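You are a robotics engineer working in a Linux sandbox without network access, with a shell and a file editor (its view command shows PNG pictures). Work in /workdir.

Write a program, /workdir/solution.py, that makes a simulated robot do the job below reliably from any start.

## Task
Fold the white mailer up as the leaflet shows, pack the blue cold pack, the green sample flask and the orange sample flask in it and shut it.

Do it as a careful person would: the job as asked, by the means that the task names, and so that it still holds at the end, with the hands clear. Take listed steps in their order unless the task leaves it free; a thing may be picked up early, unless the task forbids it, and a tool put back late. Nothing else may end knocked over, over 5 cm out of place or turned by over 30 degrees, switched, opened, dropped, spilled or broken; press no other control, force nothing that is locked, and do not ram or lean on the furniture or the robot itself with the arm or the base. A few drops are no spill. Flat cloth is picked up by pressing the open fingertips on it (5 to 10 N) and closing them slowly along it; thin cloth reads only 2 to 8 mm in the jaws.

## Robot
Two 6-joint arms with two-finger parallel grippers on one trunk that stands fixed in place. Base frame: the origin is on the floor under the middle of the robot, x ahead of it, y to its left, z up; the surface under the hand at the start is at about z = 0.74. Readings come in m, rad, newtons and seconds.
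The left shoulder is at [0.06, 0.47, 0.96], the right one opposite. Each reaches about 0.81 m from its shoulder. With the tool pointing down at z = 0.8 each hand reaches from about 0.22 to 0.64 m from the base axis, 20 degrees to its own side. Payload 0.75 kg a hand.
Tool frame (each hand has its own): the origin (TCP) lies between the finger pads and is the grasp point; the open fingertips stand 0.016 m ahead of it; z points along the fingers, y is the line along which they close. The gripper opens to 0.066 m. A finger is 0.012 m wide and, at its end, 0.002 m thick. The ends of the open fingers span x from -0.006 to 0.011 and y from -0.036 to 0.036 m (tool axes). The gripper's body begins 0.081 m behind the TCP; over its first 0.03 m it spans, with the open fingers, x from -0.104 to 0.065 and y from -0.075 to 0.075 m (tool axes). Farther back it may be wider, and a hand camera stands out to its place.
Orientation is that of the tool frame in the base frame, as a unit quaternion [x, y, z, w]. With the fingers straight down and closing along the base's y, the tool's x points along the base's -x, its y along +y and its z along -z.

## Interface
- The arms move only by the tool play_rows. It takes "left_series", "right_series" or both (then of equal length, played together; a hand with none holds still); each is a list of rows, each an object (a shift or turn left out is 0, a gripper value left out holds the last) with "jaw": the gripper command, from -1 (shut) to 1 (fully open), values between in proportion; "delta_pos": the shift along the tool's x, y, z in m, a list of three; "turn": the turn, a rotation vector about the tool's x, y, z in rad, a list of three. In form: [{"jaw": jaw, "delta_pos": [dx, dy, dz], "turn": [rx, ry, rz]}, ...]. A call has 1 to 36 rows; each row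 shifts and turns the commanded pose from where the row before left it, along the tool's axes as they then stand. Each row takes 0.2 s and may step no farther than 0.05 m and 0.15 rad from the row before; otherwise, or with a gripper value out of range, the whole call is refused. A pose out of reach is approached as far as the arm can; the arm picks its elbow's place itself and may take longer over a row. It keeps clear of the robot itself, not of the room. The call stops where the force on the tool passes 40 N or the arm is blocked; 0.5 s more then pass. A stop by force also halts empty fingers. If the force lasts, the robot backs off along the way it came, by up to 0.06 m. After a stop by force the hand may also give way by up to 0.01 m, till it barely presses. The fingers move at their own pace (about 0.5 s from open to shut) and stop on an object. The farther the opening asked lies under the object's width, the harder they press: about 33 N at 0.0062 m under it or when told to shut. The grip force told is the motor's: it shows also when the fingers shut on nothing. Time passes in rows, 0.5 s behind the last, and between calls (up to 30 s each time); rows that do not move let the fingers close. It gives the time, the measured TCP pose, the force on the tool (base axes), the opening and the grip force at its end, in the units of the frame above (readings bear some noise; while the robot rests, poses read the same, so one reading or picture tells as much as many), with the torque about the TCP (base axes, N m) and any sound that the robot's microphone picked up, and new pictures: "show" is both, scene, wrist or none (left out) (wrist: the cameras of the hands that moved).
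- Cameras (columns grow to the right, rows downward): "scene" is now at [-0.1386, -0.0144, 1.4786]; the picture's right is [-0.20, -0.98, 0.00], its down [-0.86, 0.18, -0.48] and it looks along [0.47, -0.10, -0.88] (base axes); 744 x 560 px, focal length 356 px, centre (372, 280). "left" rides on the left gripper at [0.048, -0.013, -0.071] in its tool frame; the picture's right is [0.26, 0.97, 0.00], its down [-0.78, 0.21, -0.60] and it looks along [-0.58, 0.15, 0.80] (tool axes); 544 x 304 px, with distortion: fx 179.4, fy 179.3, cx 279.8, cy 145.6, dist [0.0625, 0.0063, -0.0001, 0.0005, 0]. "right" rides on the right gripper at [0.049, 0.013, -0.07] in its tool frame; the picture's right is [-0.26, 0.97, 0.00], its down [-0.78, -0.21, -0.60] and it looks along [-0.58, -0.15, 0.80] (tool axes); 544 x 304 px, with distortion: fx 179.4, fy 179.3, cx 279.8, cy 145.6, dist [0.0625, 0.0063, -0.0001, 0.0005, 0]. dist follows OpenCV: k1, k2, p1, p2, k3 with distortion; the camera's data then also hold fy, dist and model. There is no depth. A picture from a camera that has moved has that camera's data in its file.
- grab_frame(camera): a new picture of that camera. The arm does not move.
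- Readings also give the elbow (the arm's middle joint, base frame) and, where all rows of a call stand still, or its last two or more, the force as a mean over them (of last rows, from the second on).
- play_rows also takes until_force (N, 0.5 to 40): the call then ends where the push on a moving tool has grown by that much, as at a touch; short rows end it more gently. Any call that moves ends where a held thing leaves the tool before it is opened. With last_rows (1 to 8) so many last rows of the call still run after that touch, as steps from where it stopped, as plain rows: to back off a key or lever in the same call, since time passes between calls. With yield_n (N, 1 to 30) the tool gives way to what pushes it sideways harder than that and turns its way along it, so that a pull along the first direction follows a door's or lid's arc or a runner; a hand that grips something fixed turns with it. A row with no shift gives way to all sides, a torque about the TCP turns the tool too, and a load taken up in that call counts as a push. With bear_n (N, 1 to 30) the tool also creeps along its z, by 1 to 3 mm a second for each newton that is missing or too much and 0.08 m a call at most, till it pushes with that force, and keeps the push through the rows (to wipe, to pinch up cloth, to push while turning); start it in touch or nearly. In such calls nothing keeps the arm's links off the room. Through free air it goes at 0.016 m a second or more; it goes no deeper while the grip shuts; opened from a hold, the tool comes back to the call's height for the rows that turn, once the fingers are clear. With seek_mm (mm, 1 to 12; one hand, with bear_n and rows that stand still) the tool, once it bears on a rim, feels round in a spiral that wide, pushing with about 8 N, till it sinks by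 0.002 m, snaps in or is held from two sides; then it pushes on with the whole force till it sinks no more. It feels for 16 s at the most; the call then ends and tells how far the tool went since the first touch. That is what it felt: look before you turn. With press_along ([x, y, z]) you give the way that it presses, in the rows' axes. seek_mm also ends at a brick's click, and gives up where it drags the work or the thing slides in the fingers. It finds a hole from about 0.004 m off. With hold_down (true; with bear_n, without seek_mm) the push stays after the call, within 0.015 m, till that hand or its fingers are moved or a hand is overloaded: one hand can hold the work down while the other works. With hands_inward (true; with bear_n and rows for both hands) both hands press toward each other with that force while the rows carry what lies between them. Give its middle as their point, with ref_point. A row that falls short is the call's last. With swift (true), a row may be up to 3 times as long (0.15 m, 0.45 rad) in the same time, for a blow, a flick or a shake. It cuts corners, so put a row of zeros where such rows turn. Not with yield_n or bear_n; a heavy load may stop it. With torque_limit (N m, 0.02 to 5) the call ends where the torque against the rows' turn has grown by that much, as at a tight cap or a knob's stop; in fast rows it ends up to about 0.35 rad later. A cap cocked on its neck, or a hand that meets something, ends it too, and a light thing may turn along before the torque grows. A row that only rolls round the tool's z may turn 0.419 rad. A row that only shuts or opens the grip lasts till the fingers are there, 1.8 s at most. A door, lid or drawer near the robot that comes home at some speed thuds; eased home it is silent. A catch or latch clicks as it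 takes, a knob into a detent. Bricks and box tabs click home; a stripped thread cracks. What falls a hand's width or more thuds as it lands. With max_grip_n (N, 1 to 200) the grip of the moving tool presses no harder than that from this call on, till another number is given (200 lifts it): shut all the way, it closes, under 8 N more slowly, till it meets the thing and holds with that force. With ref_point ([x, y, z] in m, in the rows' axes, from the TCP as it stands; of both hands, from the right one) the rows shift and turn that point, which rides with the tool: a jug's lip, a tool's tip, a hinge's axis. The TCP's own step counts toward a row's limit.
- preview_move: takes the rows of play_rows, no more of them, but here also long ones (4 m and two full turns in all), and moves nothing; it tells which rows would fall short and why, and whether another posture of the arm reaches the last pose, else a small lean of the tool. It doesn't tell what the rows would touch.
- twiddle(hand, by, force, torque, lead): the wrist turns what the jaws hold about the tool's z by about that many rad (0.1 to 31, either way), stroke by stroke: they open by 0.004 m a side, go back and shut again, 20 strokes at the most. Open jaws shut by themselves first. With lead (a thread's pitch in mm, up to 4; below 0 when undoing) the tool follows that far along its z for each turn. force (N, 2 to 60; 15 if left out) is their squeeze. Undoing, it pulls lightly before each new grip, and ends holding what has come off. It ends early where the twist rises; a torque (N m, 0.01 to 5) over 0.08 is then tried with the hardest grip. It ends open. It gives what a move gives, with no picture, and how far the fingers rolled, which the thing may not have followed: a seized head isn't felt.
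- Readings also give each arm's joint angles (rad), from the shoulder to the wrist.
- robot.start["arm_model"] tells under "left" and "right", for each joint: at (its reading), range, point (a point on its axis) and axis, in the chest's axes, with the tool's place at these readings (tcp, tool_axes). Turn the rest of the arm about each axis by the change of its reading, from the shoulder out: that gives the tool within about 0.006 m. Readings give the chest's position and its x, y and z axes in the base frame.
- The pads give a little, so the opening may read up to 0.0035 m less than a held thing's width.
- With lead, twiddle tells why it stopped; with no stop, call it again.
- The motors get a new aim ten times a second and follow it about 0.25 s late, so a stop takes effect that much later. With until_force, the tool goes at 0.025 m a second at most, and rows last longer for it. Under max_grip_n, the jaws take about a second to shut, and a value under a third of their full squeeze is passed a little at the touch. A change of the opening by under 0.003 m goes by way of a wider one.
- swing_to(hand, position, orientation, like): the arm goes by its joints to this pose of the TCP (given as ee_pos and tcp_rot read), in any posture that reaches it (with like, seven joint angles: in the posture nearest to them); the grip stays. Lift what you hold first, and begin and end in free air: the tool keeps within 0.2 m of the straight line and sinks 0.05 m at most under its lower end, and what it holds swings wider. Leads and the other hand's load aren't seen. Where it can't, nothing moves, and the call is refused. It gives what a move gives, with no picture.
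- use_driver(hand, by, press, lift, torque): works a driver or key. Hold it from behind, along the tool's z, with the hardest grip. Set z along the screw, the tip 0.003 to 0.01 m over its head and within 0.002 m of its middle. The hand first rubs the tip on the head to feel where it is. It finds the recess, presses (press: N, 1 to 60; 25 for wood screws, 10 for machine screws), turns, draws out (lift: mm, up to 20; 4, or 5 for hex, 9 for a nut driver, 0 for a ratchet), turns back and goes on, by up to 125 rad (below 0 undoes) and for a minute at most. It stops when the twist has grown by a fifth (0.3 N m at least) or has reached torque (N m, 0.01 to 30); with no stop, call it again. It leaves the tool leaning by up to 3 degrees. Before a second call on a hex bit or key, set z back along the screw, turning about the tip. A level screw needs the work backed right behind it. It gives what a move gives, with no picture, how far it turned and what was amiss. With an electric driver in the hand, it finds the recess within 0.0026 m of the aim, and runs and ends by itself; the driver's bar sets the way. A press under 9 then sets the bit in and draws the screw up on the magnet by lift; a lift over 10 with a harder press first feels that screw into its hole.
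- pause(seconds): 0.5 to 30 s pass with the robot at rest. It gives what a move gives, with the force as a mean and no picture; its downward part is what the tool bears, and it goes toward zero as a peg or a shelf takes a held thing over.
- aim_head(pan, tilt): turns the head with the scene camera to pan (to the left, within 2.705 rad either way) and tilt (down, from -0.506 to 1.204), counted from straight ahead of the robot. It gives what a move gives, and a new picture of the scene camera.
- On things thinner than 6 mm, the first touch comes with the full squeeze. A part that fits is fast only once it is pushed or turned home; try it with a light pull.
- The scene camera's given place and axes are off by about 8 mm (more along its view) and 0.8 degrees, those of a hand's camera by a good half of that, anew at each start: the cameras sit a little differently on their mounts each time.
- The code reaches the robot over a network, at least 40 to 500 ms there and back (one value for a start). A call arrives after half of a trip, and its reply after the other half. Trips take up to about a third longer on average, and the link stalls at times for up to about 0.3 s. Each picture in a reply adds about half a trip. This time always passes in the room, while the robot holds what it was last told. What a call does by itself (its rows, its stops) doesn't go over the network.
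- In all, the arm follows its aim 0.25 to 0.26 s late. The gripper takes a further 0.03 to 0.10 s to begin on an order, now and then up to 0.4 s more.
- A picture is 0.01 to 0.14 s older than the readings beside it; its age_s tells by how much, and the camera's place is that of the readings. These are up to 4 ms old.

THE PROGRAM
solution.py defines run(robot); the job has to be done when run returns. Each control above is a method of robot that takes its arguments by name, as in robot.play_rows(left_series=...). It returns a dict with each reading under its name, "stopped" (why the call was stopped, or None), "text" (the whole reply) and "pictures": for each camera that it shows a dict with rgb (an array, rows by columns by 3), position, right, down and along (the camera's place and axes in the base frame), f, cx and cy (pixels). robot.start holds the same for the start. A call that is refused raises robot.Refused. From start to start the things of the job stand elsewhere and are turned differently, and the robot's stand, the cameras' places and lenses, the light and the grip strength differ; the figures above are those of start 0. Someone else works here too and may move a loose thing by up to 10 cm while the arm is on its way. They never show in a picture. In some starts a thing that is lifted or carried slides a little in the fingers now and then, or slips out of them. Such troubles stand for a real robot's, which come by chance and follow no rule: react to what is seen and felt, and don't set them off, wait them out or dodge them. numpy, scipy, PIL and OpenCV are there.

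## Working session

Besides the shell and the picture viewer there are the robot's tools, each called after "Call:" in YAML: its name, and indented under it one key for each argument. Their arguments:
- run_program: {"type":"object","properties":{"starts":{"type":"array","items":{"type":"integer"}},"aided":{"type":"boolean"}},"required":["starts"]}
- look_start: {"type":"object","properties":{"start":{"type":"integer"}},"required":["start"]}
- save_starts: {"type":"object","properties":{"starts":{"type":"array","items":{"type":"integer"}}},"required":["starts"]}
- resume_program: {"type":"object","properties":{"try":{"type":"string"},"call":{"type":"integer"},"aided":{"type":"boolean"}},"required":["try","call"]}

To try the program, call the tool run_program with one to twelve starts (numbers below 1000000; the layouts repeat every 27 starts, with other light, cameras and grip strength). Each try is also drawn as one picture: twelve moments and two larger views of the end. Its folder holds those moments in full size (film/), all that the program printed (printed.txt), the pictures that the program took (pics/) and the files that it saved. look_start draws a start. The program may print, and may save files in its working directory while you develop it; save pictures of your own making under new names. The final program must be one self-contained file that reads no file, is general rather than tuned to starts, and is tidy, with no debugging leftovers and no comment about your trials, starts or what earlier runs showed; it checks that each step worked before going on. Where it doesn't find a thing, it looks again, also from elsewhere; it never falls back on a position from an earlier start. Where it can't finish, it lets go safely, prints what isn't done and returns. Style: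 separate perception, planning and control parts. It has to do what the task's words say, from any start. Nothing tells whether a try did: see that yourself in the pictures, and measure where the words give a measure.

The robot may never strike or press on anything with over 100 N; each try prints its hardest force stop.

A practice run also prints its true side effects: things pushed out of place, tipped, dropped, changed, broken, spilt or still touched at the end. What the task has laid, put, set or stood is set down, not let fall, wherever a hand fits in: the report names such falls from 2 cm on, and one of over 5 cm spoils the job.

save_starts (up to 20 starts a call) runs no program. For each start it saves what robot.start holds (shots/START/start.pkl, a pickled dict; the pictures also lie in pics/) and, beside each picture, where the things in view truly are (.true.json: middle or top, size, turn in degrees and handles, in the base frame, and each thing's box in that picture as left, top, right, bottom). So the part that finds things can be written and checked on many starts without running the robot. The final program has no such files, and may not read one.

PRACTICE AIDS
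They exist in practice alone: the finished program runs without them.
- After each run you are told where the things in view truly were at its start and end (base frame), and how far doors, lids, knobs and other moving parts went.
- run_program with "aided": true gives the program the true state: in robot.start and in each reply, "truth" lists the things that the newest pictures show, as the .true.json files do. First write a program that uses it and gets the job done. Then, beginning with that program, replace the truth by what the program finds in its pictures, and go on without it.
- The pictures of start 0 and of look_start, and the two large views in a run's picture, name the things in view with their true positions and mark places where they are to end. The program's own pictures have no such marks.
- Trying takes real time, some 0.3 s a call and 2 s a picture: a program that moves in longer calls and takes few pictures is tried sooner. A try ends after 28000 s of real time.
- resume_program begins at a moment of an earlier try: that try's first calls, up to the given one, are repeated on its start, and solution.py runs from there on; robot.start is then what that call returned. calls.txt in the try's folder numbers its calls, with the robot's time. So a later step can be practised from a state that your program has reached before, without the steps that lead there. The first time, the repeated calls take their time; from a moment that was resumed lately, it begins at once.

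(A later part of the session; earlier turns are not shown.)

```bash
cd /workdir; cat dev/harness.py; cat tmp/r_AB.py
```

```text
# ------------------------------------------------------------------ dev harness
import sys, os, pickle, time
np.set_printoptions(precision=1, suppress=True, linewidth=220)
SHORT={'front wall':'F','back wall':'B','left front ear':'LFe','right front ear':'RFe','left back ear':'LBe','right back ear':'RBe','left outer wall':'Lo','left wall top':'Lt','left inner wall':'Li','right outer wall':'Ro','right wall top':'Rt','right inner wall':'Ri','lid':'lid','left lid wing':'Lw','right lid wing':'Rw','tuck flap':'flap'}
def tstr(r):
    T={t['name']:t for t in r.get('truth',[])}; s=''
    if 'white mailer' in T: m=T['white mailer']; s=f"base {m['centre']} yaw {wrap(m['yaw']+90):.0f} tilt {m['tilt']} |"
    for k,v in SHORT.items():
        t=T.get('white mailer '+k)
        if t and abs(t['now'])>=0.5: s+=f" {v}={t['now']:.0f}"
    return s
PIV={'left outer wall':(0,93),'right outer wall':(0,-93),'back wall':(59,0),'front wall':(-59,0)}
def tplace(r):
    T={t['name']:t for t in r.get('truth',[])}; m=T['white mailer']; A=[(0,0)]; B=[m['centre'][:2]]
    for k,v in PIV.items():
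        if 'white mailer '+k in T: A.append(v); B.append(T['white mailer '+k]['pivot'][:2])
    A=np.array(A)*MM; B=np.array(B); a=A-A.mean(0); b=B-B.mean(0)
    yaw=np.degrees(np.arctan2((a[:,0]*b[:,1]-a[:,1]*b[:,0]).sum(),(a*b).sum())) if len(A)>2 else wrap(m['yaw']+90)
    return np.r_[B.mean(0)-turn(Z,yaw)[:2,:2]@A.mean(0),yaw]
class Proxy:
    def __init__(s,robot,n=0): s._r=robot; s.start=robot.start; s.Refused=robot.Refused; s.n=n; s.job=None; s.last=robot.start; s.shots=[]; s.quiet=False
    def __getattr__(s,name):
        f=getattr(s._r,name)
        def call(**k):
            r=f(**k); s.n+=1; s.last=r
            if name=='preview_move': return r
            o=f"#{s.n} t{r.get('time_s',0):.0f} {name[:4]}"
            if s.job and name=='play_rows':
                for h,a in s.job.rig.arms.items():
                    if h+'_series' in k:
                        a.take(r); e=gap(a.goal,a.pose)
                        o+=f" {h[0].upper()}{len(k[h+'_series'])} tip {(a.tip-[0,0,TABLE])*1e3} err {(a.tip-carry(a.goal,TIP))*1e3} {np.degrees(np.linalg.norm(e[3:])):.1f}d F {a.force.round()} w {a.width*1e3:.1f}"+(f" je {((a.q-a.goal_q)*1e3).round().astype(int)} lag {((a.aim_q-a.q)*1e3).round().astype(int)}" if getattr(s,'jv',0) else '')
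            if r.get('pictures'):
                o+=' '+','.join(r['pictures'])+' '+tstr(r)
                if s.job:
                    for a in s.job.rig.arms.values():
                        if 'time_s' in r: a.take(r)
                    rig=s.job.rig
                    for c,p in r['pictures'].items():
                        rec=dict(n=s.n,cam=c,pic=p,pose=rig.scene_pose if c=='scene' else rig.arms[c].pose@rig.mounts[c],truth=r.get('truth'),arms={h:(a.pose,a.width,a.q) for h,a in rig.arms.items()},gauge=getattr(s.job,'gauge',None))
                        pickle.dump(rec,open(f'shot{s.n:03d}_{c}.pkl','wb'))
            if not s.quiet or r.get('stopped'): print(o,r.get('stopped') or '',*[l for l in r['text'].split('\n') if any(w in l for w in ('sound','short','click','heard','thud'))],flush=True)
            return r
        return call
def begin(robot,ck=None):
    sys.stdout=open('log.txt','w')
    px=Proxy(robot)
    if ck is None: job=Job(px)
    else:
        d=pickle.load(open(ck,'rb')); px.n=d['n']; job=Job.__new__(Job); job.__dict__.update(d['job'])
        rig=job.rig=Rig.__new__(Rig); rig.__dict__.update(d['rig']); rig.robot=px; rig.arms={}
        for h in HANDS:
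            a=rig.arms[h]=Arm.__new__(Arm); a.__dict__.update(d['arms'][h]); a.chain=Chain.__new__(Chain); a.chain.__dict__.update(d['chains'][h])
        for a in rig.arms.values():
            if not hasattr(a,'pushing_point'): a.pushing_point=TIP
            if not hasattr(a,'sent_q'): a.sent_q=a.aim_q
            if not hasattr(a,'torque'): a.torque=O
            if not hasattr(a,'lead'): a.lead=np.zeros(6); a.push=np.zeros(3); a.loaded_q=a.goal_q
        job.left,job.right=rig.arms['left'],rig.arms['right']; 'time_s' in robot.start and rig.take(robot.start)
    px.job=job; return job
def checkpoint(job,tag=''):
    rig=job.rig; n=rig.robot.n; plain=lambda o,*no:{k:v for k,v in o.__dict__.items() if k not in no}
    pickle.dump(dict(n=n,job=plain(job,'rig','left','right'),rig=plain(rig,'robot','arms','reply'),arms={h:plain(a,'chain') for h,a in rig.arms.items()},chains={h:plain(a.chain) for h,a in rig.arms.items()}),open(f'ck{n}.pkl','wb'))
    print('== checkpoint',n,tag,flush=True)
def peek(job,cam='scene'):
    """picture + truth; sets job.place from the truth"""
    v=job.rig.view(cam); r=job.rig.robot.last
    if any(t['name']=='white mailer' for t in r.get('truth',[])):
        if getattr(job,'gauge',None) is None: job.gauge=on_table(job.place)@inverse(on_table(tplace(r)))
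        T=job.gauge@on_table(tplace(r)); job.place=np.r_[T[:2,3],np.degrees(np.arctan2(T[1,0],T[0,0]))]
    return v
def B(job,u,v,w=0): return carry(on_table(job.place),np.array([u,v,w])*MM)
def HP(job,u,v,w,heading=0,lean=0,toward=0,point=TIP): return hand_pose(B(job,u,v,w),heading+job.place[2],lean,toward+job.place[2],point)
O=np.zeros(3)
def truetip(job,a):
    v=peek(job,a.hand); P,k,n=sight_on_blank(v,job.place,(10,6,4,3,3)); T=P@inverse(job.rig.mounts[a.hand])
    print('   seen tips',carry(inverse(on_table(job.place))@T,[TIP+Y*a.width/2,TIP-Y*a.width/2]).ravel()*1e3,'model',carry(inverse(on_table(job.place))@a.pose,[TIP+Y*a.width/2,TIP-Y*a.width/2]).ravel()*1e3,n)
def pol(t,r,h=59,s=1,off=0):
    """(u,w) of a point r from a hinge at u=s*h, folded by t, off mm outside the card's middle"""
    c,n=np.cos(np.radians(t)),np.sin(np.radians(t)); return s*(h+r*c+off*n),1.5+r*n-off*c
def ang(job):
    T={t['name']:t for t in job.rig.robot.last.get('truth',[])}
    return {v:T['white mailer '+k]['now'] for k,v in SHORT.items() if 'white mailer '+k in T}
def sync(job):
    r=job.rig.robot.last
    if any(t['name']=='white mailer' for t in r.get('truth',[])):
        T=job.gauge@on_table(tplace(r)); job.place=np.r_[T[:2,3],np.degrees(np.arctan2(T[1,0],T[0,0]))]
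def inb(job,p): return carry(inverse(on_table(job.place)),p)*1e3
def chain(h,ls,angs):
    a=np.radians(np.cumsum(angs)); return np.array([h+np.dot(ls,np.cos(a)),1.5+np.dot(ls,np.sin(a))])
def pad(arm,side): return TIP+side*Y*arm.width/2
def reporter(job,arm,keys,other=None):
    rig=job.rig; rig.robot.quiet=True
    def rep(tag='',pt=TIP,cam='scene',play=True,a=arm,keys=keys,**opt):
        s=any(x.rows for x in rig.arms.values()) and rig.play(**opt); F=a.force; t=job.heard=rig.reply.get('text',''); peek(job,cam); A=ang(job)
        print(f'#{rig.robot.n}',tag,s or '','pl',job.place*[1e3,1e3,1],'tip',inb(job,carry(a.pose,pt)),'goal',inb(job,carry(a.goal,pt)),' '.join(f'{k}={A.get(k)}' for k in keys),'F',F.round(),f'w{a.width*1e3:.0f}',*[l for l in t.split('\n') if any(w in l for w in ('sound','short','click','heard','thud'))],flush=True)
        assert not s
    return rep
def rolled(job,u,v,w,heading,lu,lv,point=TIP):
    """fingers lean by lu toward -u, then by lv toward +v"""
    Rm=turn(Z,job.place[2])@turn(X,lv)@turn(Y,lu)@turn(Z,heading)@DOWN
    return frame(B(job,u,v,w)-Rm@point,Rm)

def hold(job,arm,u,v,heading,lean,toward,P=15):
    arm.swing(HP(job,u,v,60,heading,lean,toward),jaw=1).line(HP(job,u,v,15,heading,lean,toward)).line(HP(job,u,v,3,heading,lean,toward),.05).shift(O,push=-P*Z,rows=2)
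def unhold(arm,h=.08): arm.shift(O,push=O).shift(h*Z)
def press(job,arm,P,tol=3,n=4):
    for _ in range(n):
        if abs(arm.force[2]-P)<tol and not arm.rows: break
        if not arm.rows: arm.shift(O,push=arm.push-Z*np.clip(.85*(P-arm.force[2]),-12,12))
        assert not job.rig.play()
def tips(job,arm,tag=''):
    y=Y*max(arm.width,0)/2
    print(' ',tag,'tips',inb(job,carry(arm.pose,TIP+y)),inb(job,carry(arm.pose,TIP-y)),'goal w',inb(job,carry(arm.goal,[TIP+y,TIP-y]))[:,2],'F',arm.force.round(),'T',(np.array(job.rig.reply[arm.hand+'_wrist_torque'])*100).round(),'push',arm.push.round(),f'w{arm.width*1e3:.1f}',flush=True)
def pry(job,arm,key,u,v,inward,width,heading,P,C,angles,look=True):
    rig=job.rig; d=turn(Z,inward)@X; side=np.sign((turn(Z,heading)@Y)@d); far=TIP-side*Y*.033; near=TIP+side*Y*.033
    at=lambda s,w,lean: HP(job,u+s*d[0],v+s*d[1],w,heading,lean,inward,far)
    arm.swing(at(-5,40,5),jaw=1).line(at(-5,6,5)); rig.move(within=.002)
    arm.pushing_point=far
    arm.line(at(-5,0,5),.04); press(job,arm,8,3); floor=carry(arm.pose,far)[2]
    arm.line(at(4,0,5),.04); rig.play()
    lag=(carry(arm.pose,far)-carry(arm.goal,far))*[1,1,0]
    D=turn(Z,job.place[2])@d; axis=np.cross(Z,D)
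    arm.line(about(carry(arm.goal,far)+lag,axis,2.4)@shifted(arm.goal,lag*.7+(floor-TABLE+.0005)*Z)); arm.pushing_point=near*.8+far*.2; arm.shift(O,push=-P*Z*.8,rows=2)
    for _ in range(4):
        press(job,arm,P,4); hf=carry(arm.pose,far)[2]-floor; hn=carry(arm.pose,near)[2]-floor
        if hf<.0002 and hn<.0028: break
        arm.line(about(carry(arm.goal,TIP),axis,np.degrees((max(hn-.0024,0)-max(hf,0))/.066))@arm.goal)
    arm.wait(2,jaw=-1); rig.play(max_grip_n=C); tips(job,arm,f'closed, floor {(floor-TABLE)*1e3:.1f}'); arm.pushing_point=near
    base=arm.goal; hinge=carry(base,far)+D*width*MM+1*MM*Z; t0=0; t=0
    for t in angles if arm.width>.05 else ():
        more=arm.push-Z*np.clip(.8*(P-arm.force[2]),-10,10)
        for tt in np.linspace(t0,t,int(abs(t-t0)/6)+2)[1:]: arm.line(about(hinge,axis,tt)@base,push=more)
        s=rig.play(); t0=t; look and peek(job,arm.hand if look=='hand' else 'scene'); a=ang(job).get(key,np.nan); r=np.radians(a)
        h=(carry(arm.pose,TIP-side*Y*arm.width/2)[2]-floor)*1e3
        print(f'    t={t} {key}={a} slip {(h-(width*np.sin(r)+1.5-1.5*np.cos(r)))/np.cos(r):.2f} w {arm.width*1e3:.1f} F {arm.force.round()} hand {np.degrees(np.arcsin((arm.pose[:3,1]*-side)[2])):.1f} near {inb(job,carry(arm.pose,TIP+side*Y*arm.width/2))} pl {job.place*[1e3,1e3,1]} push {arm.push[2]:.0f} g {rig.reply[arm.hand+"_gripper_force"]}',s or '',flush=True)
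        if arm.width<.05 or s: break
    ok=arm.width>.05
    arm.wait(1,jaw=1).shift(-.006*(turn(axis,t)@D)).shift(O,push=O).shift(.03*Z); arm.pushing_point=TIP
    arm.line(shifted(about(hinge,axis,min(t,20))@base,.08*Z)); rig.play(max_grip_n=200); peek(job); print(f'#{rig.robot.n} pried',job.place*[1e3,1e3,1],tstr(rig.robot.last),flush=True)
    return ok

LONG={'F':'front','B':'back','LFe':'left front ear','RFe':'right front ear','LBe':'left back ear','RBe':'right back ear','Lo':'left outer','Lt':'left top','Li':'left inner','Ro':'right outer','Rt':'right top','Ri':'right inner','lid':'lid','Lw':'left wing','Rw':'right wing','flap':'flap'}
def M(job,**f):
    """mailer model from the last truth"""
    job.folds={**getattr(job,'folds',{}),**ang(job)}
    return Mailer(job.place,{LONG[k]:v for k,v in {**job.folds,**f}.items()})
def _box(x,y,d,st=6):
    g=[np.linspace(a,b,int((b-a)/st)+2) for a,b in (x,y,d)]; P=np.stack(np.meshgrid(*g,indexing='ij'),-1).reshape(-1,3)
    P=P[((P==P.min(0))|(P==P.max(0))).any(1)]; return np.c_[P[:,:2],17-P[:,2]]*MM
def _finger():
    P=[]
    for d in np.arange(0,90,3.):
        h=min(5+22*d/67,27); c=4*max(0,1-d/67); t=min(2.4+25.6*d/62,28)
        P.append(_box((c-h,c+h),(0,t),(d,d+.01),4))
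    return np.vstack(P)
_F=_finger(); _BODY={'rail':_box((-23,23),(-75,75),(89,117)),'cube':_box((40,63),(-25,25),(87,107)),'mount':_box((-120,-23),(-25,25),(107,152)),'wrist':_box((-32,32),(-32,32),(117,240),8)}
def cloud(pose,width):
    f=_F+Y*max(width,0)/2
    return {k:carry(pose,p) for k,p in {'f+':f,'f-':f*[1,-1,1],**_BODY}.items()}
def clear(m,pose,width,lim=6,tag=None):
    out=[]
    for part,p in cloud(pose,width).items():
        h=(p[:,2].min()-TABLE)*1e3
        if h<(lim if part[0]=='f' else 25): out.append(f'{part}/table {h:.0f}')
        pl=np.maximum(p[:,0]-.167,p[:,2]-.83).min()*1e3
        if pl<15: out.append(f'{part}/PLATE {pl:.0f}')
        if p[:,1].min()<-.57: out.append(f'{part}/WALL {p[:,1].min():.3f}')
        for name in PANELS:
            d=m.distance(name,p).min()*1e3
            if d<lim: out.append(f'{part}/{name} {d:.0f}')
    if tag is not None: print('   clear',tag,'; '.join(out))
    return out
def on_panel(m,panel,u,v,w,z,y,point=TIP):
    """tool pose with its point at (u,v,w) of a panel, tool z and y given in the panel's flat axes"""
    z=unit(z); y=unit(np.array(y)-z*np.dot(y,z)); Rm=np.stack([np.cross(y,z),y,z],1)
    return m.pose(panel)@frame(np.array([u,v,w])*MM-Rm@point,Rm)

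def SD(s): return 'left' if s>0 else 'right'
def bent(job,s,t,o=0): return Mailer(job.place,{SD(s)+' top':t/2,SD(s)+' inner':t/2,SD(s)+' outer':o})
def scoop(job,a,s,rep,P=8,t=42,r=48):
    out=TIP+s*Y*.033; pl=job.place.copy(); T=on_table(pl); V=T[:3,1]*s; rig=job.rig
    at=lambda v,w,lean: hand_pose(carry(T,np.array([0,s*v,w])*MM),pl[2],lean,pl[2]-s*90,out)
    g=hand_pose(Mailer(pl,{SD(s)+' top':t/2,SD(s)+' inner':t/2}).point(0,s*(175+r),1.5,SD(s)+' inner'),pl[2],90-t,pl[2]-s*90)
    a.line(at(257,6,28)); rig.move(within=.003); a.pushing_point=out
    a.line(at(257,0,28),.04).shift(O,push=-4*Z); press(job,a,P,2.5); floor=(carry(a.pose,out)[2]-TABLE)*1e3
    a.line(at(246,floor,28),.04,push=a.push-V*3); rep('at edge',out)
    a.line(at(243,12,36),.04,push=-V*2); rep('up',out)
    a.line(g,.04,push=-V*1); rep('in',out); a.pushing_point=TIP
    a.wait(1,jaw=0).wait(1,jaw=-1).shift(O,push=O); rep('shut',max_grip_n=200)
    return g
def pinch(job,a,m,panel,u,v,z,y,depth=45,width=.04,swing=True):
    g=on_panel(m,panel,u,v,1.5,z,y); pre=shifted(g,-depth*MM*g[:3,2])
    (a.swing if swing else a.line)(pre,jaw=jaw_for(width)); a.line(g,.1); job.rig.move(within=.004); a.wait(2,jaw=-1); assert not job.rig.play(max_grip_n=200)
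    return g
def stickB(job,t,back=0,rr=None):
    a=np.radians(np.interp(t,(20,60,90,120,150),(-10,10,30,50,70))); r=np.interp(t,(60,120),(225,160)); v=np.interp(t,(60,120),(-50,-30))
    m=Mailer(job.place,{'back':t}); z=np.array([0,np.cos(a),np.sin(a)]); P=m.pose('back')
    return on_panel(m,'back',59+r,v-back,-8,z,P[:3,:3].T@-(on_table(job.place)[:3,0]))

def edge_h(job,s):
    A=ang(job); k=SD(s)[0].upper(); m=Mailer(job.place,{SD(s)+' outer':A.get(k+'o',0),SD(s)+' top':A.get(k+'t',0),SD(s)+' inner':A.get(k+'i',0)})
    return (m.point(0,s*248.5,0,SD(s)+' inner')[2]-TABLE)*1e3
def flick(job,a,s,C,angles,rep,lean=10,P=9,deg=4,u=0,first=True):
    rig=job.rig; out=TIP+s*Y*.033; D=-s*on_table(job.place)[:3,1]; place=job.place.copy()
    def at(t,r=155.5,w=0):
        p=Mailer(place,{SD(s)+' outer':t}).point(u,s*(93+r),w,SD(s)+' outer')
        return hand_pose(p,place[2],lean,place[2]-s*90,out)
    if first: a.swing(at(0,162,40),jaw=1)
    a.line(at(0,162,6)); rig.move(within=.003); a.pushing_point=out
    a.line(at(0,162,0),.04).shift(O,push=-4*Z); press(job,a,P,2.5); floor=carry(a.pose,out)[2]-TABLE
    a.line(at(0,155.5,floor*1e3),.04,push=a.push+D*(C+2)); rep('at edge',out); t0=0
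    for t in angles:
        for tt in np.linspace(t0,t,int(abs(t-t0)/deg)+2)[1:]:
            a.line(at(tt,155.5,floor*1e3),push=turn(np.cross(D,Z),-tt)@D*C)
        t0=t; rep(t,out); print('      depth',edge_h(job,s)-(carry(a.pose,out)[2]-TABLE-floor)*1e3)
    a.line(at(t,158,floor*1e3),push=O,rows=3).line(at(t,166,floor*1e3),.05); rep('off',out); print('      gap',edge_h(job,s))
def cs(d): return np.cos(np.radians(d)),np.sin(np.radians(d))
def tipped(place,deg): return about(carry(on_table(place),[.059,0,0]),on_table(place)[:3,1],deg)
def truthp(job,name): return [t['centre'] for t in job.rig.robot.last.get('truth',[]) if name in t['name']]
def noseup(S,p,lift=0): return on_table(S)@frame([-.05*p/45,0,lift])@about(np.array([.3165,0,0]),Y,p)
def gF(S,f,p,v=-35,a=0,r=42):
    c,n=cs(a); return noseup(S,p)@inverse(on_table(S))@on_panel(Mailer(S,{'front':f}),'front',-59-r,v,1.5,(c,n,0),-Z)
def handle(S,t,s=1,r=48,u=0): return hand_pose(Mailer(S,{SD(s)+' top':t/2,SD(s)+' inner':t/2}).point(u,s*(175+r),1.5,SD(s)+' inner'),S[2],90-t,S[2]-s*90)
def nosedown(S,deg): return about(carry(on_table(S),[-.134,0,0]),on_table(S)[:3,1],-deg)
def gF(S,f,p,v=-40,a=0,r=42,y=Z):
    c,n=cs(a); return tipped(S,p)@on_panel(Mailer(S,{'front':f}),'front',-59-r,v,1.5,(c,n,0),y)
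def st(job): print('     ',tstr(job.rig.robot.last),flush=True)
def ear_pose(job,s,wall,t,r=42,w=22,lean=45,bear=15,base=None,heading=None):
    """shut fingertips pushing an ear's outer face; wall=+1 back, -1 front"""
    pl=job.place if base is None else base; c,n=cs(t); off=5
    u=wall*(59-r*n+off*c); v=s*(90+r*c+off*n); toward=-s*(90+wall*bear)
    hd=toward if heading is None else heading
    return hand_pose(carry(on_table(pl),np.array([u,v,w])*MM),pl[2]+hd,lean,pl[2]+toward)
EAR={1:((-30,20,60,100,140),(46,42,32,30,32),(0,0,0,-15,-40)),-1:((-30,20,60,100,140),(32,32,30,28,30),(8,8,0,-10,-25))}
def ear2(job,s,wall,t,base=None,r=43,w=22):
    ts,ls,bs=EAR[wall]; return ear_pose(job,s,wall,t,r,np.interp(t,(40,100),(w-4,w+8)),np.interp(t,ts,ls),np.interp(t,ts,bs),base)
EAR={1:((-30,20,60,100,140),(42,40,34,32,32),(0,0,-5,-20,-35)),-1:((-30,20,60,100,140),(30,30,30,30,30),(0,0,0,0,-10))}
EW={1:.044,-1:.0}
def ear2(job,s,wall,t,base=None,r=43,w=22):
    ts,ls,bs=EAR[wall]; p=ear_pose(job,s,wall,t,r,np.interp(t,(40,100),(w-4,w+8)),np.interp(t,ts,ls),np.interp(t,ts,bs),base)
    return p@frame(-Y*EW[wall]/2*wall*s)
EAR={1:((-30,20,60,100,140),(50,50,48,46,44),(5,0,-12,-20,-28)),-1:((-30,20,60,100,140),(32,32,32,35,38),(0,0,0,0,-5))}
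def ear2(job,s,wall,t,base=None,r=43,w=27):
    ts,ls,bs=EAR[wall]; return ear_pose(job,s,wall,t,r,w,np.interp(t,ts,ls),np.interp(t,ts,bs),base)
def do_ear(job,a,s,wall,dwell=5,top=143):
    key=SD(s)[0].upper()+'FB'[wall>0]+'e'; rep=reporter(job,a,(key,'F','B','lid')); pl=job.place.copy(); f=lambda t,**k: ear2(job,s,wall,t,pl,**k)
    t0=-40; out=on_table(pl)[:3,1]*s
    a.line(shifted(f(t0),.04*Z+.06*out),jaw=-1).line(f(t0)); rep('start')
    for t in (20,60,100,125,top):
        for tt in np.linspace(t0,t,4)[1:]: a.line(f(tt),.08)
        t0=t; rep(t); clear(M(job),a.pose,0,3,tag=t)
    job.rig.robot.pause(seconds=dwell)
    a.line(f(110)).line(f(70,r=50)).shift(.05*Z+.06*out); rep('rest'); st(job)
def roll_pose(S,s,v,w,lean,width,u=0):
    return hand_pose(carry(on_table(S),np.array([u,s*v,w])*MM),S[2]+180,lean,S[2]-s*90,TIP+s*Y*width*MM/2)
def arc(deg,r,c=(93,1.5)): return c[0]+r*np.cos(np.radians(deg)),c[1]+r*np.sin(np.radians(deg))
def roll_pose(S,s,v,w,lean,width,hd=180,u=0):
    return hand_pose(carry(on_table(S),np.array([u,s*v,w])*MM),S[2]-s*hd,lean,S[2]-s*90,TIP+s*Y*width*MM/2)
def stickB(job,t,back=0,S=None):
    S=job.place if S is None else S
    a=np.radians(np.interp(t,(20,60,85,105,125),(-10,10,35,55,70))); r=np.interp(t,(60,85,105,125),(225,190,130,60)); v=np.interp(t,(60,120),(-50,-20))
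    m=Mailer(S,{'back':t}); z=np.array([-np.interp(t,(105,150),(0,.35)),np.cos(a),np.sin(a)])*[-1,1,1]*[-1,1,1]; P=m.pose('back')
    return on_panel(m,'back',59+r,v-back,-6,z,P[:3,:3].T@-(on_table(S)[:3,0]))
def run(robot):
    job=begin(robot,'/workdir/runs/014_start13/ck25.pkl'); rig=job.rig; L,R=job.left,job.right; DRY='DRY' in globals()
    peek(job); rep=reporter(job,L,('Lo','Lt','Li'))
    hold(job,R,0,-20,90,0,0); press(job,R,17); rep('held',a=R)
    flick(job,L,1,5,(8,2),rep)
    g=scoop(job,L,1,rep); unhold(R); rep('free',cam='left'); peek(job); g=L.pose
    checkpoint(job)
    rel=inverse(on_table(job.place))@g; goal=np.array([.30,-.225,0]); T=on_table(goal)
    L.shift(.01*Z).line(shifted(T@rel,.01*Z)).line(T@rel); rep('moved'); print(tstr(rig.robot.last))
    L.line(T@about(np.array([-.134,0,0]),Y,-16)@rel,.08); rep('presented'); print(tstr(rig.robot.last),[t['centre'] for t in rig.robot.last.get('truth',[]) if 'flap' in t['name']])
    job.place=goal; rep=reporter(job,R,('B','lid','flap','Lo'))
    R.swing(shifted(stickB(job,15,70),.03*Z),jaw=-1).line(stickB(job,15,60)).line(stickB(job,15)); rig.move()
    L.line(T@about(np.array([-.134,0,0]),Y,-8)@rel,.08).wait(2,jaw=jaw_for(.04)); L.shift(-.05*L.goal[:3,2]); rep('laid'); print(tstr(rig.robot.last))
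    job.place=goal; L.swing(HP(job,0,158,100,90,34,-90),jaw=1).line(HP(job,0,158,40,90,36,-90)).line(HP(job,0,158,3,90,36,-90),.08).shift(O,push=-15*Z); press(job,L,18); rep('held',a=L); t0=15; print(tstr(rig.robot.last))
    for t in (35,55,72,90,110,130,145,155):
        for tt in np.linspace(t0,t,5)[1:]: R.line(stickB(job,tt))
        t0=t; rep(t); clear(M(job,B=t-4),L.goal,.066,tag=t)
    for t in np.linspace(155,70,10): R.line(stickB(job,t))
    rep('rest')
    for t in np.linspace(70,155,10): R.line(stickB(job,t))
    rep('again'); rig.robot.pause(seconds=10)
    for t in np.linspace(155,70,10): R.line(stickB(job,t))
    rep('rest after dwell')
    checkpoint(job)
```

```bash
cd /workdir; sed -n 244,301p dev/steps.py
```

```text
    def f(t,lean,to,w,wd,r=43): return hand_pose(carry(on_table(pl),np.array(ear_point(s,1,t,r,w))*MM),pl[2]+to,lean,pl[2]+to,TIP+s*Y*wd*MM/2)
    path=((-50,52,98,27,0),(-32,52,97,27,0),(-15,52,97,27,0),(3,53,96,27,0),(20,54,95,27,0),(40,54,93,27,0),(60,55,92,27,0),(80,56,90,27,0),(100,58,88,27,0),(115,59,86,27,20),(130,60,85,27,40),(142,60,85,27,50),(153,60,85,27,58))
    a.swing(shifted(f(*path[0]),.04*Z+.06*out),jaw=-1).line(f(*path[0])); rep('start')
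    for p in path[1:]:
        a.line(f(*p),.08,jaw=jaw_for(p[4]*MM))
        if p[0] in (20,100,130,153): rep(p[0],TIP+s*Y*p[4]*MM/2); clear(M(job),a.pose,a.width,2,tag='')
    a.line(f(120,59,86,27,20),jaw=jaw_for(.02)).line(f(85,56,90,27,0,48),jaw=-1).shift(.04*Z+.07*out); rep('rest'); st(job)
    ear_stroke(job,a,s,-1,(-35,90,158),lambda t:(-90,np.interp(t,(60,140),(32,38)),-90),back=(120,80))
def seat(job,a,s,u=-10):
    k=SD(s)[0].upper(); rep=reporter(job,a,(k+'o',k+'t',k+'i','F','B')); pl=job.place.copy()
    a.line(roll_pose(pl,s,72,32,-4,60,180,u),.04,jaw=jaw_for(.06)); rep('open')
    a.wait(8,jaw=-1); rep('push',max_grip_n=3)
    a.shift(-.02*Z,speed=.015); rep('down')
    a.wait(2,jaw=jaw_for(.045)).shift(.09*Z); rep('off',max_grip_n=200); pl=job.place.copy()
    at=lambda w: roll_pose(pl,s,88.5,w,0,0,180,-5)
    a.line(at(100),jaw=-1).line(at(86),.05); job.rig.move(within=.002)
    a.line(at(77),.03); press(job,a,24); rep('pressed')
    a.shift(O,push=O).shift(.03*Z); rep('off'); st(job)
def right_raise(job,a,b,s=-1,u=-10):
    rep=reporter(job,a,('Ro','Rt','Ri','RFe','RBe','F','B')); pl=job.place.copy(); g=b.goal
    def go(*pts,speed=.08,tag=None):
        for v,w,lean,width,hd in pts: a.line(roll_pose(pl,s,v,w,lean,width,hd,u),speed,jaw=jaw_for(width*MM))
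        rep(tag or (round(v),round(w))); clear(M(job),a.pose,a.width,3,tag='')
    b.line(about(B(job,0,95,0),on_table(pl)[:3,0],-8)@g,push=O)
    go((275,110,44,0,90),(275,16,48,0,90),speed=.15)
    go((228,16,48,0,90))
    b.line(g,push=-5*Z,rows=4)
    go((218,36,46,0,90))
    go((*arc(30,120),44,0,100))
    go((*arc(50,112),38,0,125))
    go((*arc(70,100),32,0,145))
def roll_over(job,a,s,u=-10):
    k=SD(s)[0].upper(); rep=reporter(job,a,(k+'o',k+'t',k+'i','F','B')); pl=job.place.copy()
    def go(*pts,speed=.06,tag=None):
        for v,w,lean,width,hd in pts: a.line(roll_pose(pl,s,v,w,lean,width,hd,u),speed,jaw=jaw_for(width*MM))
        rep(tag or (round(v),round(w)),TIP+s*Y*width*MM/2); clear(M(job),a.pose,a.width,1,tag='')
    go((108,88,25,0,165),(94,88,22,30,170))
    go((80,87,20,34,175))
    go((72,80,18,36,180))
    go((62,68,15,42,180))
    go((50,44,8,50,180))
    go((54,20,0,46,180))
    checkpoint(job)
    go((68,26,0,40,180))
    go((74,32,-4,50,180))
S5=np.array([.345,-.07,18])
def right_ears(job,a,s=-1):
    ts=(-50,20,100,130,158); ori=lambda t:(-np.interp(t,ts,(95,94,82,62,48)),np.interp(t,ts,(53,54,54,52,54)),-np.interp(t,ts,(97,96,90,72,63)))
    ear_stroke(job,a,s,1,(-50,20,100,160),ori,((55,100),(29,37)),back=(125,85))
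    ear_stroke(job,a,s,-1,(-35,90,158),lambda t:(-90,np.interp(t,(60,140),(32,38)),-90),((0,100),(29,29)),back=(120,80))
def right_raise(job,a,b,s=-1,u=-10):
    rep=reporter(job,a,('Ro','Rt','Ri','RFe','RBe','F','B')); pl=S4; g=wall_hold(S4)
    def go(*pts,speed=.08,tag=None):
        for v,w,lean,width,hd in pts: a.line(roll_pose(pl,s,v,w,lean,width,hd,u),speed,jaw=jaw_for(width*MM))
        rep(tag or (round(v),round(w))); clear(M(job),a.pose,a.width,3,tag='')
    b.line(shifted(g,.002*Z),.08,push=O).line(about(carry(on_table(pl),[0,.095,0]),on_table(pl)[:3,0],-8)@g)
    go((275,130,44,0,90),speed=.15); go((275,16,48,0,90),speed=.15)
    go((228,16,48,0,90))
```

```bash
cd /workdir; cat src/0_head.py src/1_model.py src/3_kin.py src/5_plan.py src/6_job.py
```

```text
"""Fold the white mailer, pack the cold pack and both flasks into it, and shut it.

Parts: geometry, the mailer's model, perception, kinematics, control, planning, and the job.
Lengths are metres and angles of creases and turns are degrees. Poses are 4 x 4 matrices.
The mailer's own frame lies on the table under the middle of its floor: u points to the
lid, v to the left and w up.
"""
import re

import cv2
import numpy as np
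from scipy import ndimage, optimize
from scipy.spatial.transform import Rotation

TABLE = 0.74
HANDS = ("left", "right")
MM = 0.001


class Trouble(Exception):
    """A step of the job that could not be done."""


# ----------------------------------------------------------------------------------------
# Geometry
# ----------------------------------------------------------------------------------------

X, Y, Z = np.eye(3)


def unit(v):
    v = np.asarray(v, float)
    return v / np.linalg.norm(v, axis=-1, keepdims=True)


def from_rotvec(v):
    return cv2.Rodrigues(np.asarray(v, float))[0]


def to_rotvec(matrix):
    return Rotation.from_matrix(matrix).as_rotvec()


def turn(axis, degrees):
    return from_rotvec(np.asarray(axis, float) * np.radians(degrees))


def frame(position=(0, 0, 0), rotation=np.eye(3)):
    pose = np.eye(4)
    pose[:3, :3], pose[:3, 3] = rotation, position
    return pose


def inverse(pose):
    return frame(-pose[:3, :3].T @ pose[:3, 3], pose[:3, :3].T)


def carry(pose, points):
    return np.asarray(points, float) @ pose[:3, :3].T + pose[:3, 3]


def shifted(pose, by):
    return frame(pose[:3, 3] + by, pose[:3, :3])


def nudged(pose, step):
    """The pose shifted by step[:3] and turned about its own origin by step[3:]."""
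    return frame(pose[:3, 3] + step[:3], from_rotvec(step[3:]) @ pose[:3, :3])


def about(point, axis, degrees):
    """The motion that turns about an axis through a point."""
    rotation = turn(axis, degrees)
    return frame(point - rotation @ point, rotation)


def gap(start, end):
    """The step that nudges start to end."""
    return np.r_[end[:3, 3] - start[:3, 3], to_rotvec(end[:3, :3] @ start[:3, :3].T)]


def on_table(place):
    """The pose of a place (x, y, yaw) on the table."""
    return frame([place[0], place[1], TABLE], turn(Z, place[2]))


def wrap(degrees, period=360):
    return (degrees + period / 2) % period - period / 2


# ----------------------------------------------------------------------------------------
# The mailer's model
# ----------------------------------------------------------------------------------------

CARD = 3 * MM

# The left half of the flat blank's outline as (u, v) in mm; None marks a slit between panels.
HALF_OUTLINE = [
    (316.5, 0), (316.5, 58), (314, 68), (308, 74), (299, 76.5), (249, 77.5), (249, 82), (241, 82),
    (220, 146.5), (185, 146.5), (172, 141), (160, 132), (150, 121), (143, 110), (138, 97), (136, 82), None,
    (131, 90), (131, 121), (117, 144.5), (66, 144.5), None,
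    (60, 150), (60, 168), (56.5, 170), (56, 175), (53, 248.5),
    (-53, 248.5), (-56, 175), (-56.5, 170), (-60, 168), (-60, 150), None,
    (-66, 144.5), (-117, 144.5), (-131, 121), (-131, 90), (-134, 90), (-134, 15)]


def flat_polygon():
    half = np.array([corner for corner in HALF_OUTLINE if corner]) * MM
    return np.vstack([half, half[::-1] * [1, -1]])


def flat_edges(spacing=4):
    """Points along the flat blank's upper rim, with the rim's outward normals."""
    points, normals = [], []
    for start, end in zip(HALF_OUTLINE, HALF_OUTLINE[1:]):
        if start is None or end is None or np.hypot(*np.subtract(end, start)) < 6:
            continue
        along = np.subtract(end, start)
        count = int(max(1, np.hypot(*along) // spacing))
        for share in (np.arange(count) + 0.5) / count:
            u, v = start + share * along
            for side in (1, -1):
                points.append([u * MM, side * v * MM, CARD - 0.2 * MM])
                normals.append(unit([along[1], -side * along[0], 0]))
    return np.array(points), np.array(normals)


def mirrored(corners):
    return corners + [(u, -v) for u, v in corners[::-1]]


def lay_out_panels():
    """Each panel's parent, its outline in the flat blank, and the way it extends from its crease.

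    An outline begins and ends on the panel's crease. Parents come before their children.
    """
    panels = {"floor": (None, mirrored([(-59, 93), (59, 93)]), None),
              "front": ("floor", mirrored([(-59, 90), (-134, 90)]), -X),
              "back": ("floor", mirrored([(59, 90), (134, 90)]), X),
              "lid": ("back", mirrored([(134, 82), (249, 82)]), X),
              "flap": ("lid", mirrored([(249, 77.5), (299, 76.5), (308, 74), (314, 68), (316.5, 58)]), X)}
    ear = [(62, 90), (62, 141), (66, 144.5), (117, 144.5), (131, 121), (131, 90)]
    wing = [(136, 82), (138, 97), (143, 110), (150, 121), (160, 132), (172, 141), (185, 146.5), (220, 146.5), (241, 82)]
    for side, sign in SIDES.items():
        for name, parent, outline in (
                ("front ear", "front", [(-u, v) for u, v in ear]), ("back ear", "back", ear), ("wing", "lid", wing),
                ("outer", "floor", [(-60, 93), (-60, 168), (60, 168), (60, 93)]),
                ("top", side + " outer", [(-56.5, 168), (-56, 175), (56, 175), (56.5, 168)]),
                ("inner", side + " top", [(-56, 175), (-53, 248.5), (53, 248.5), (56, 175)])):
            panels[f"{side} {name}"] = (parent, [(u, sign * v) for u, v in outline], sign * Y)
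    return {name: (parent, np.array(outline) * MM, way) for name, (parent, outline, way) in panels.items()}


SIDES = {"left": 1, "right": -1}
PANELS = lay_out_panels()


class Mailer:
    """The mailer's state: its place (x, y, yaw) on the table and how far each crease is folded."""

    def __init__(self, place, folds=()):
        self.place = np.array(place, float)
        self.folds = {**dict.fromkeys(list(PANELS)[1:], 0.0), **dict(folds)}

    def with_folds(self, folds):
        return Mailer(self.place, {**self.folds, **folds})

    def pose(self, panel="floor"):
        """The pose that carries a panel's points from the flat blank to where they are."""
        parent, outline, way = PANELS[panel]
        if parent is None:
            return on_table(self.place)
        return self.pose(parent) @ about([*outline[0], CARD / 2], np.cross(way, Z), self.folds[panel])

    def point(self, u, v, w=0, panel="floor"):
        """Where a point of a panel is, given in mm in the flat blank."""
        return carry(self.pose(panel), np.array([u, v, w]) * MM)

    def distance(self, panel, points):
        """About how far points are from a panel; negative inside it."""
        local = carry(inverse(self.pose(panel)), points)
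        outline = PANELS[panel][1]
        along = unit(np.roll(outline, -1, 0) - outline)
        normals = along[:, ::-1] * [1, -1]
        normals *= np.sign(((outline - outline.mean(0)) * normals).sum(1))[:, None]
        beside = (local[:, :2] @ normals.T - (outline * normals).sum(1)).max(1)
        above = abs(local[:, 2] - CARD / 2) - CARD / 2
        return np.hypot(np.maximum(beside, 0), np.maximum(above, 0)) + np.minimum(np.maximum(beside, above), 0)


# ----------------------------------------------------------------------------------------
# Kinematics
# ----------------------------------------------------------------------------------------

class Chain:
    """One arm's joints, and how far its hand truly lies from where the motors read it."""

    JOINTS = [0, 1, 3, 4, 5, 6]
    # Spread of the errors: joint zeros, shoulder shift, tool shift and tool turn.
    ERROR_SPREAD = np.r_[0.03, 0.01, 0.01, 0.05, 0.035, 0.04, [0.003] * 3, [0.0012] * 3, 0.004, 0.004, 0.01]

    def __init__(self, start, hand):
        model, chest = start["arm_model"][hand], np.array(start["chest position"])
        self.zero = np.array(model["at"])[self.JOINTS]
        self.limits = np.array(model["range"])[self.JOINTS]
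        self.points = np.array(model["point"])[self.JOINTS] + chest
        self.axes = unit(np.array(model["axis"])[self.JOINTS])
        axes = Rotation.from_matrix(np.array(model["tool_axes"]).T).as_matrix()
        self.tool = frame(model["tcp"] + chest, axes)
        self.shoulder = self.points[1]
        self.error = np.zeros(len(self.ERROR_SPREAD))

    def links(self, q):
        """The read pose of the tool at joint angles q, its Jacobian and the joints' places."""
        rotation, shift = np.eye(3), np.zeros(3)
        axes, points = np.empty((6, 3)), np.empty((6, 3))
        for i in range(6):
            axes[i], points[i] = rotation @ self.axes[i], rotation @ self.points[i] + shift
            rotation = rotation @ from_rotvec(self.axes[i] * (q[i] - self.zero[i]))
            shift = points[i] - rotation @ self.points[i]
        pose = frame(shift, rotation) @ self.tool
        return pose, np.vstack([np.cross(axes, pose[:3, 3] - points).T, axes.T]), points

    def read_pose(self, q):
        return self.links(q)[0]

    def true_pose(self, q, error=None):
        error = self.error if error is None else error
        return shifted(self.read_pose(q + error[:6]), error[6:9]) @ frame(error[9:12], from_rotvec(error[12:]))

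    def _solve(self, pose, q, offset):
        weights = np.array([1, 1, 1, 0.2, 0.2, 0.2])
        for _ in range(40):
            now, jacobian, _ = self.links(q + offset)
            miss = gap(now, pose) * weights
            if np.linalg.norm(miss) < 5e-5:
                break
            jacobian = jacobian * weights[:, None]
            step = jacobian.T @ np.linalg.solve(jacobian @ jacobian.T + 2e-5 * np.eye(6), miss)
            q = np.clip(q + step * min(1, 0.4 / abs(step).max()), self.limits[:, 0], self.limits[:, 1])
        return q, np.linalg.norm(miss)

    def read_joints(self, pose, near):
        """The joint angles at which the motors read this pose."""
        return self._solve(pose, near, 0)[0]

    def joints(self, pose, near):
        """The joint angles that truly put the tool at this pose, and by how much they miss it."""
        error = self.error
        flange = shifted(pose @ inverse(frame(error[9:12], from_rotvec(error[12:]))), -error[6:9])
        return self._solve(flange, near, error[:6])

    def posture(self, pose):
        """The joint angles for a pose with the elbow up and the wrist bent down, or None."""
        reach = pose[:3, 3] - 0.2 * pose[:3, 2] - self.shoulder
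        heading = np.arctan2(reach[1], reach[0])
        guess = np.array([heading * self.axes[0][2], 0.4, 1.3, 0, 1.4, 0])
        rest = self.read_pose(guess)[:3, :3]
        roll = rest.T @ pose[:3, :3]
        sense = self.axes[5] @ self.tool[:3, 2]
        guess[5] = np.clip(sense * np.arctan2(roll[1, 0] - roll[0, 1], roll[0, 0] + roll[1, 1]), -2.9, 2.9)
        q, miss = self.joints(pose, guess)
        roomy = min((q - self.limits[:, 0]).min(), (self.limits[:, 1] - q).min()) > 0.08
        return q if miss < 0.001 and roomy and q[2] > 0.25 and q[4] > 0.15 else None


# ----------------------------------------------------------------------------------------
# Planning
# ----------------------------------------------------------------------------------------

REST = {"left": hand_pose([0.32, 0.20, 0.96], -30), "right": hand_pose([0.36, -0.45, 0.95], 10)}

# Poses from which the hands' cameras see the flat blank in widely different postures.
SURVEY_POSES = {
    "left": [hand_pose([0.33, -0.13, 0.86], 0, 40, -30), hand_pose([0.33, -0.02, 0.84], -20, 30, -100),
             hand_pose([0.38, 0.00, 0.87], -90), hand_pose([0.41, 0.03, 0.87], 180, 35, -20),
             hand_pose([0.50, -0.04, 0.85], 180, 30, -80)],
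    "right": [hand_pose([0.42, -0.28, 0.85], -130, 35, 60), hand_pose([0.41, -0.38, 0.86], 20, 20, 80),
              hand_pose([0.32, -0.12, 0.86], 50, 10, -100), hand_pose([0.40, -0.36, 0.84], 110, 15, -60),
              hand_pose([0.50, -0.20, 0.86], 170, 5, 30)]}


# ----------------------------------------------------------------------------------------
# The job
# ----------------------------------------------------------------------------------------

class Job:
    def __init__(self, robot):
        self.rig = Rig(robot)
        self.left, self.right = (self.rig.arms[hand] for hand in HANDS)
        self.place = None

    def rest(self, *arms):
        for arm in arms:
            arm.swing(REST[arm.hand])
        self.rig.move()

    def survey(self):
        """Find the flat blank, and true up the arms and the scene camera against it."""
        rig = self.rig
        self.rest(self.left, self.right)
        view = rig.view("scene")
        place, match = spot_blank(view)
        survey = Survey({hand: arm.chain for hand, arm in rig.arms.items()}, rig.mounts, view.pose, place)
        survey.add("scene", None, *sight_on_blank(view, place, (6, 4, 3, 2, 2))[:2])
        for arm in (self.left, self.right):
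            for pose in SURVEY_POSES[arm.hand]:
                arm.swing(pose).wait()
                rig.move()
                pose, knowledge, count = sight_on_blank(rig.view(arm.hand), survey.place, (25, 25, 16, 16, 10, 6, 4, 3, 3))
                print(arm.hand, count, gap(arm.pose @ rig.mounts[arm.hand], pose) * [1e3, 1e3, 1e3, 57, 57, 57])
                if count > 70:
                    survey.add(arm.hand, arm.q, pose, knowledge)
            self.rest(arm)
        self.place, rig.scene_pose = survey.place, survey.scene_pose
        print(survey.place*[1e3,1e3,1], survey.misses(survey.state)[39:].reshape(-1,6), [a.chain.error*1e3 for a in rig.arms.values()])
```

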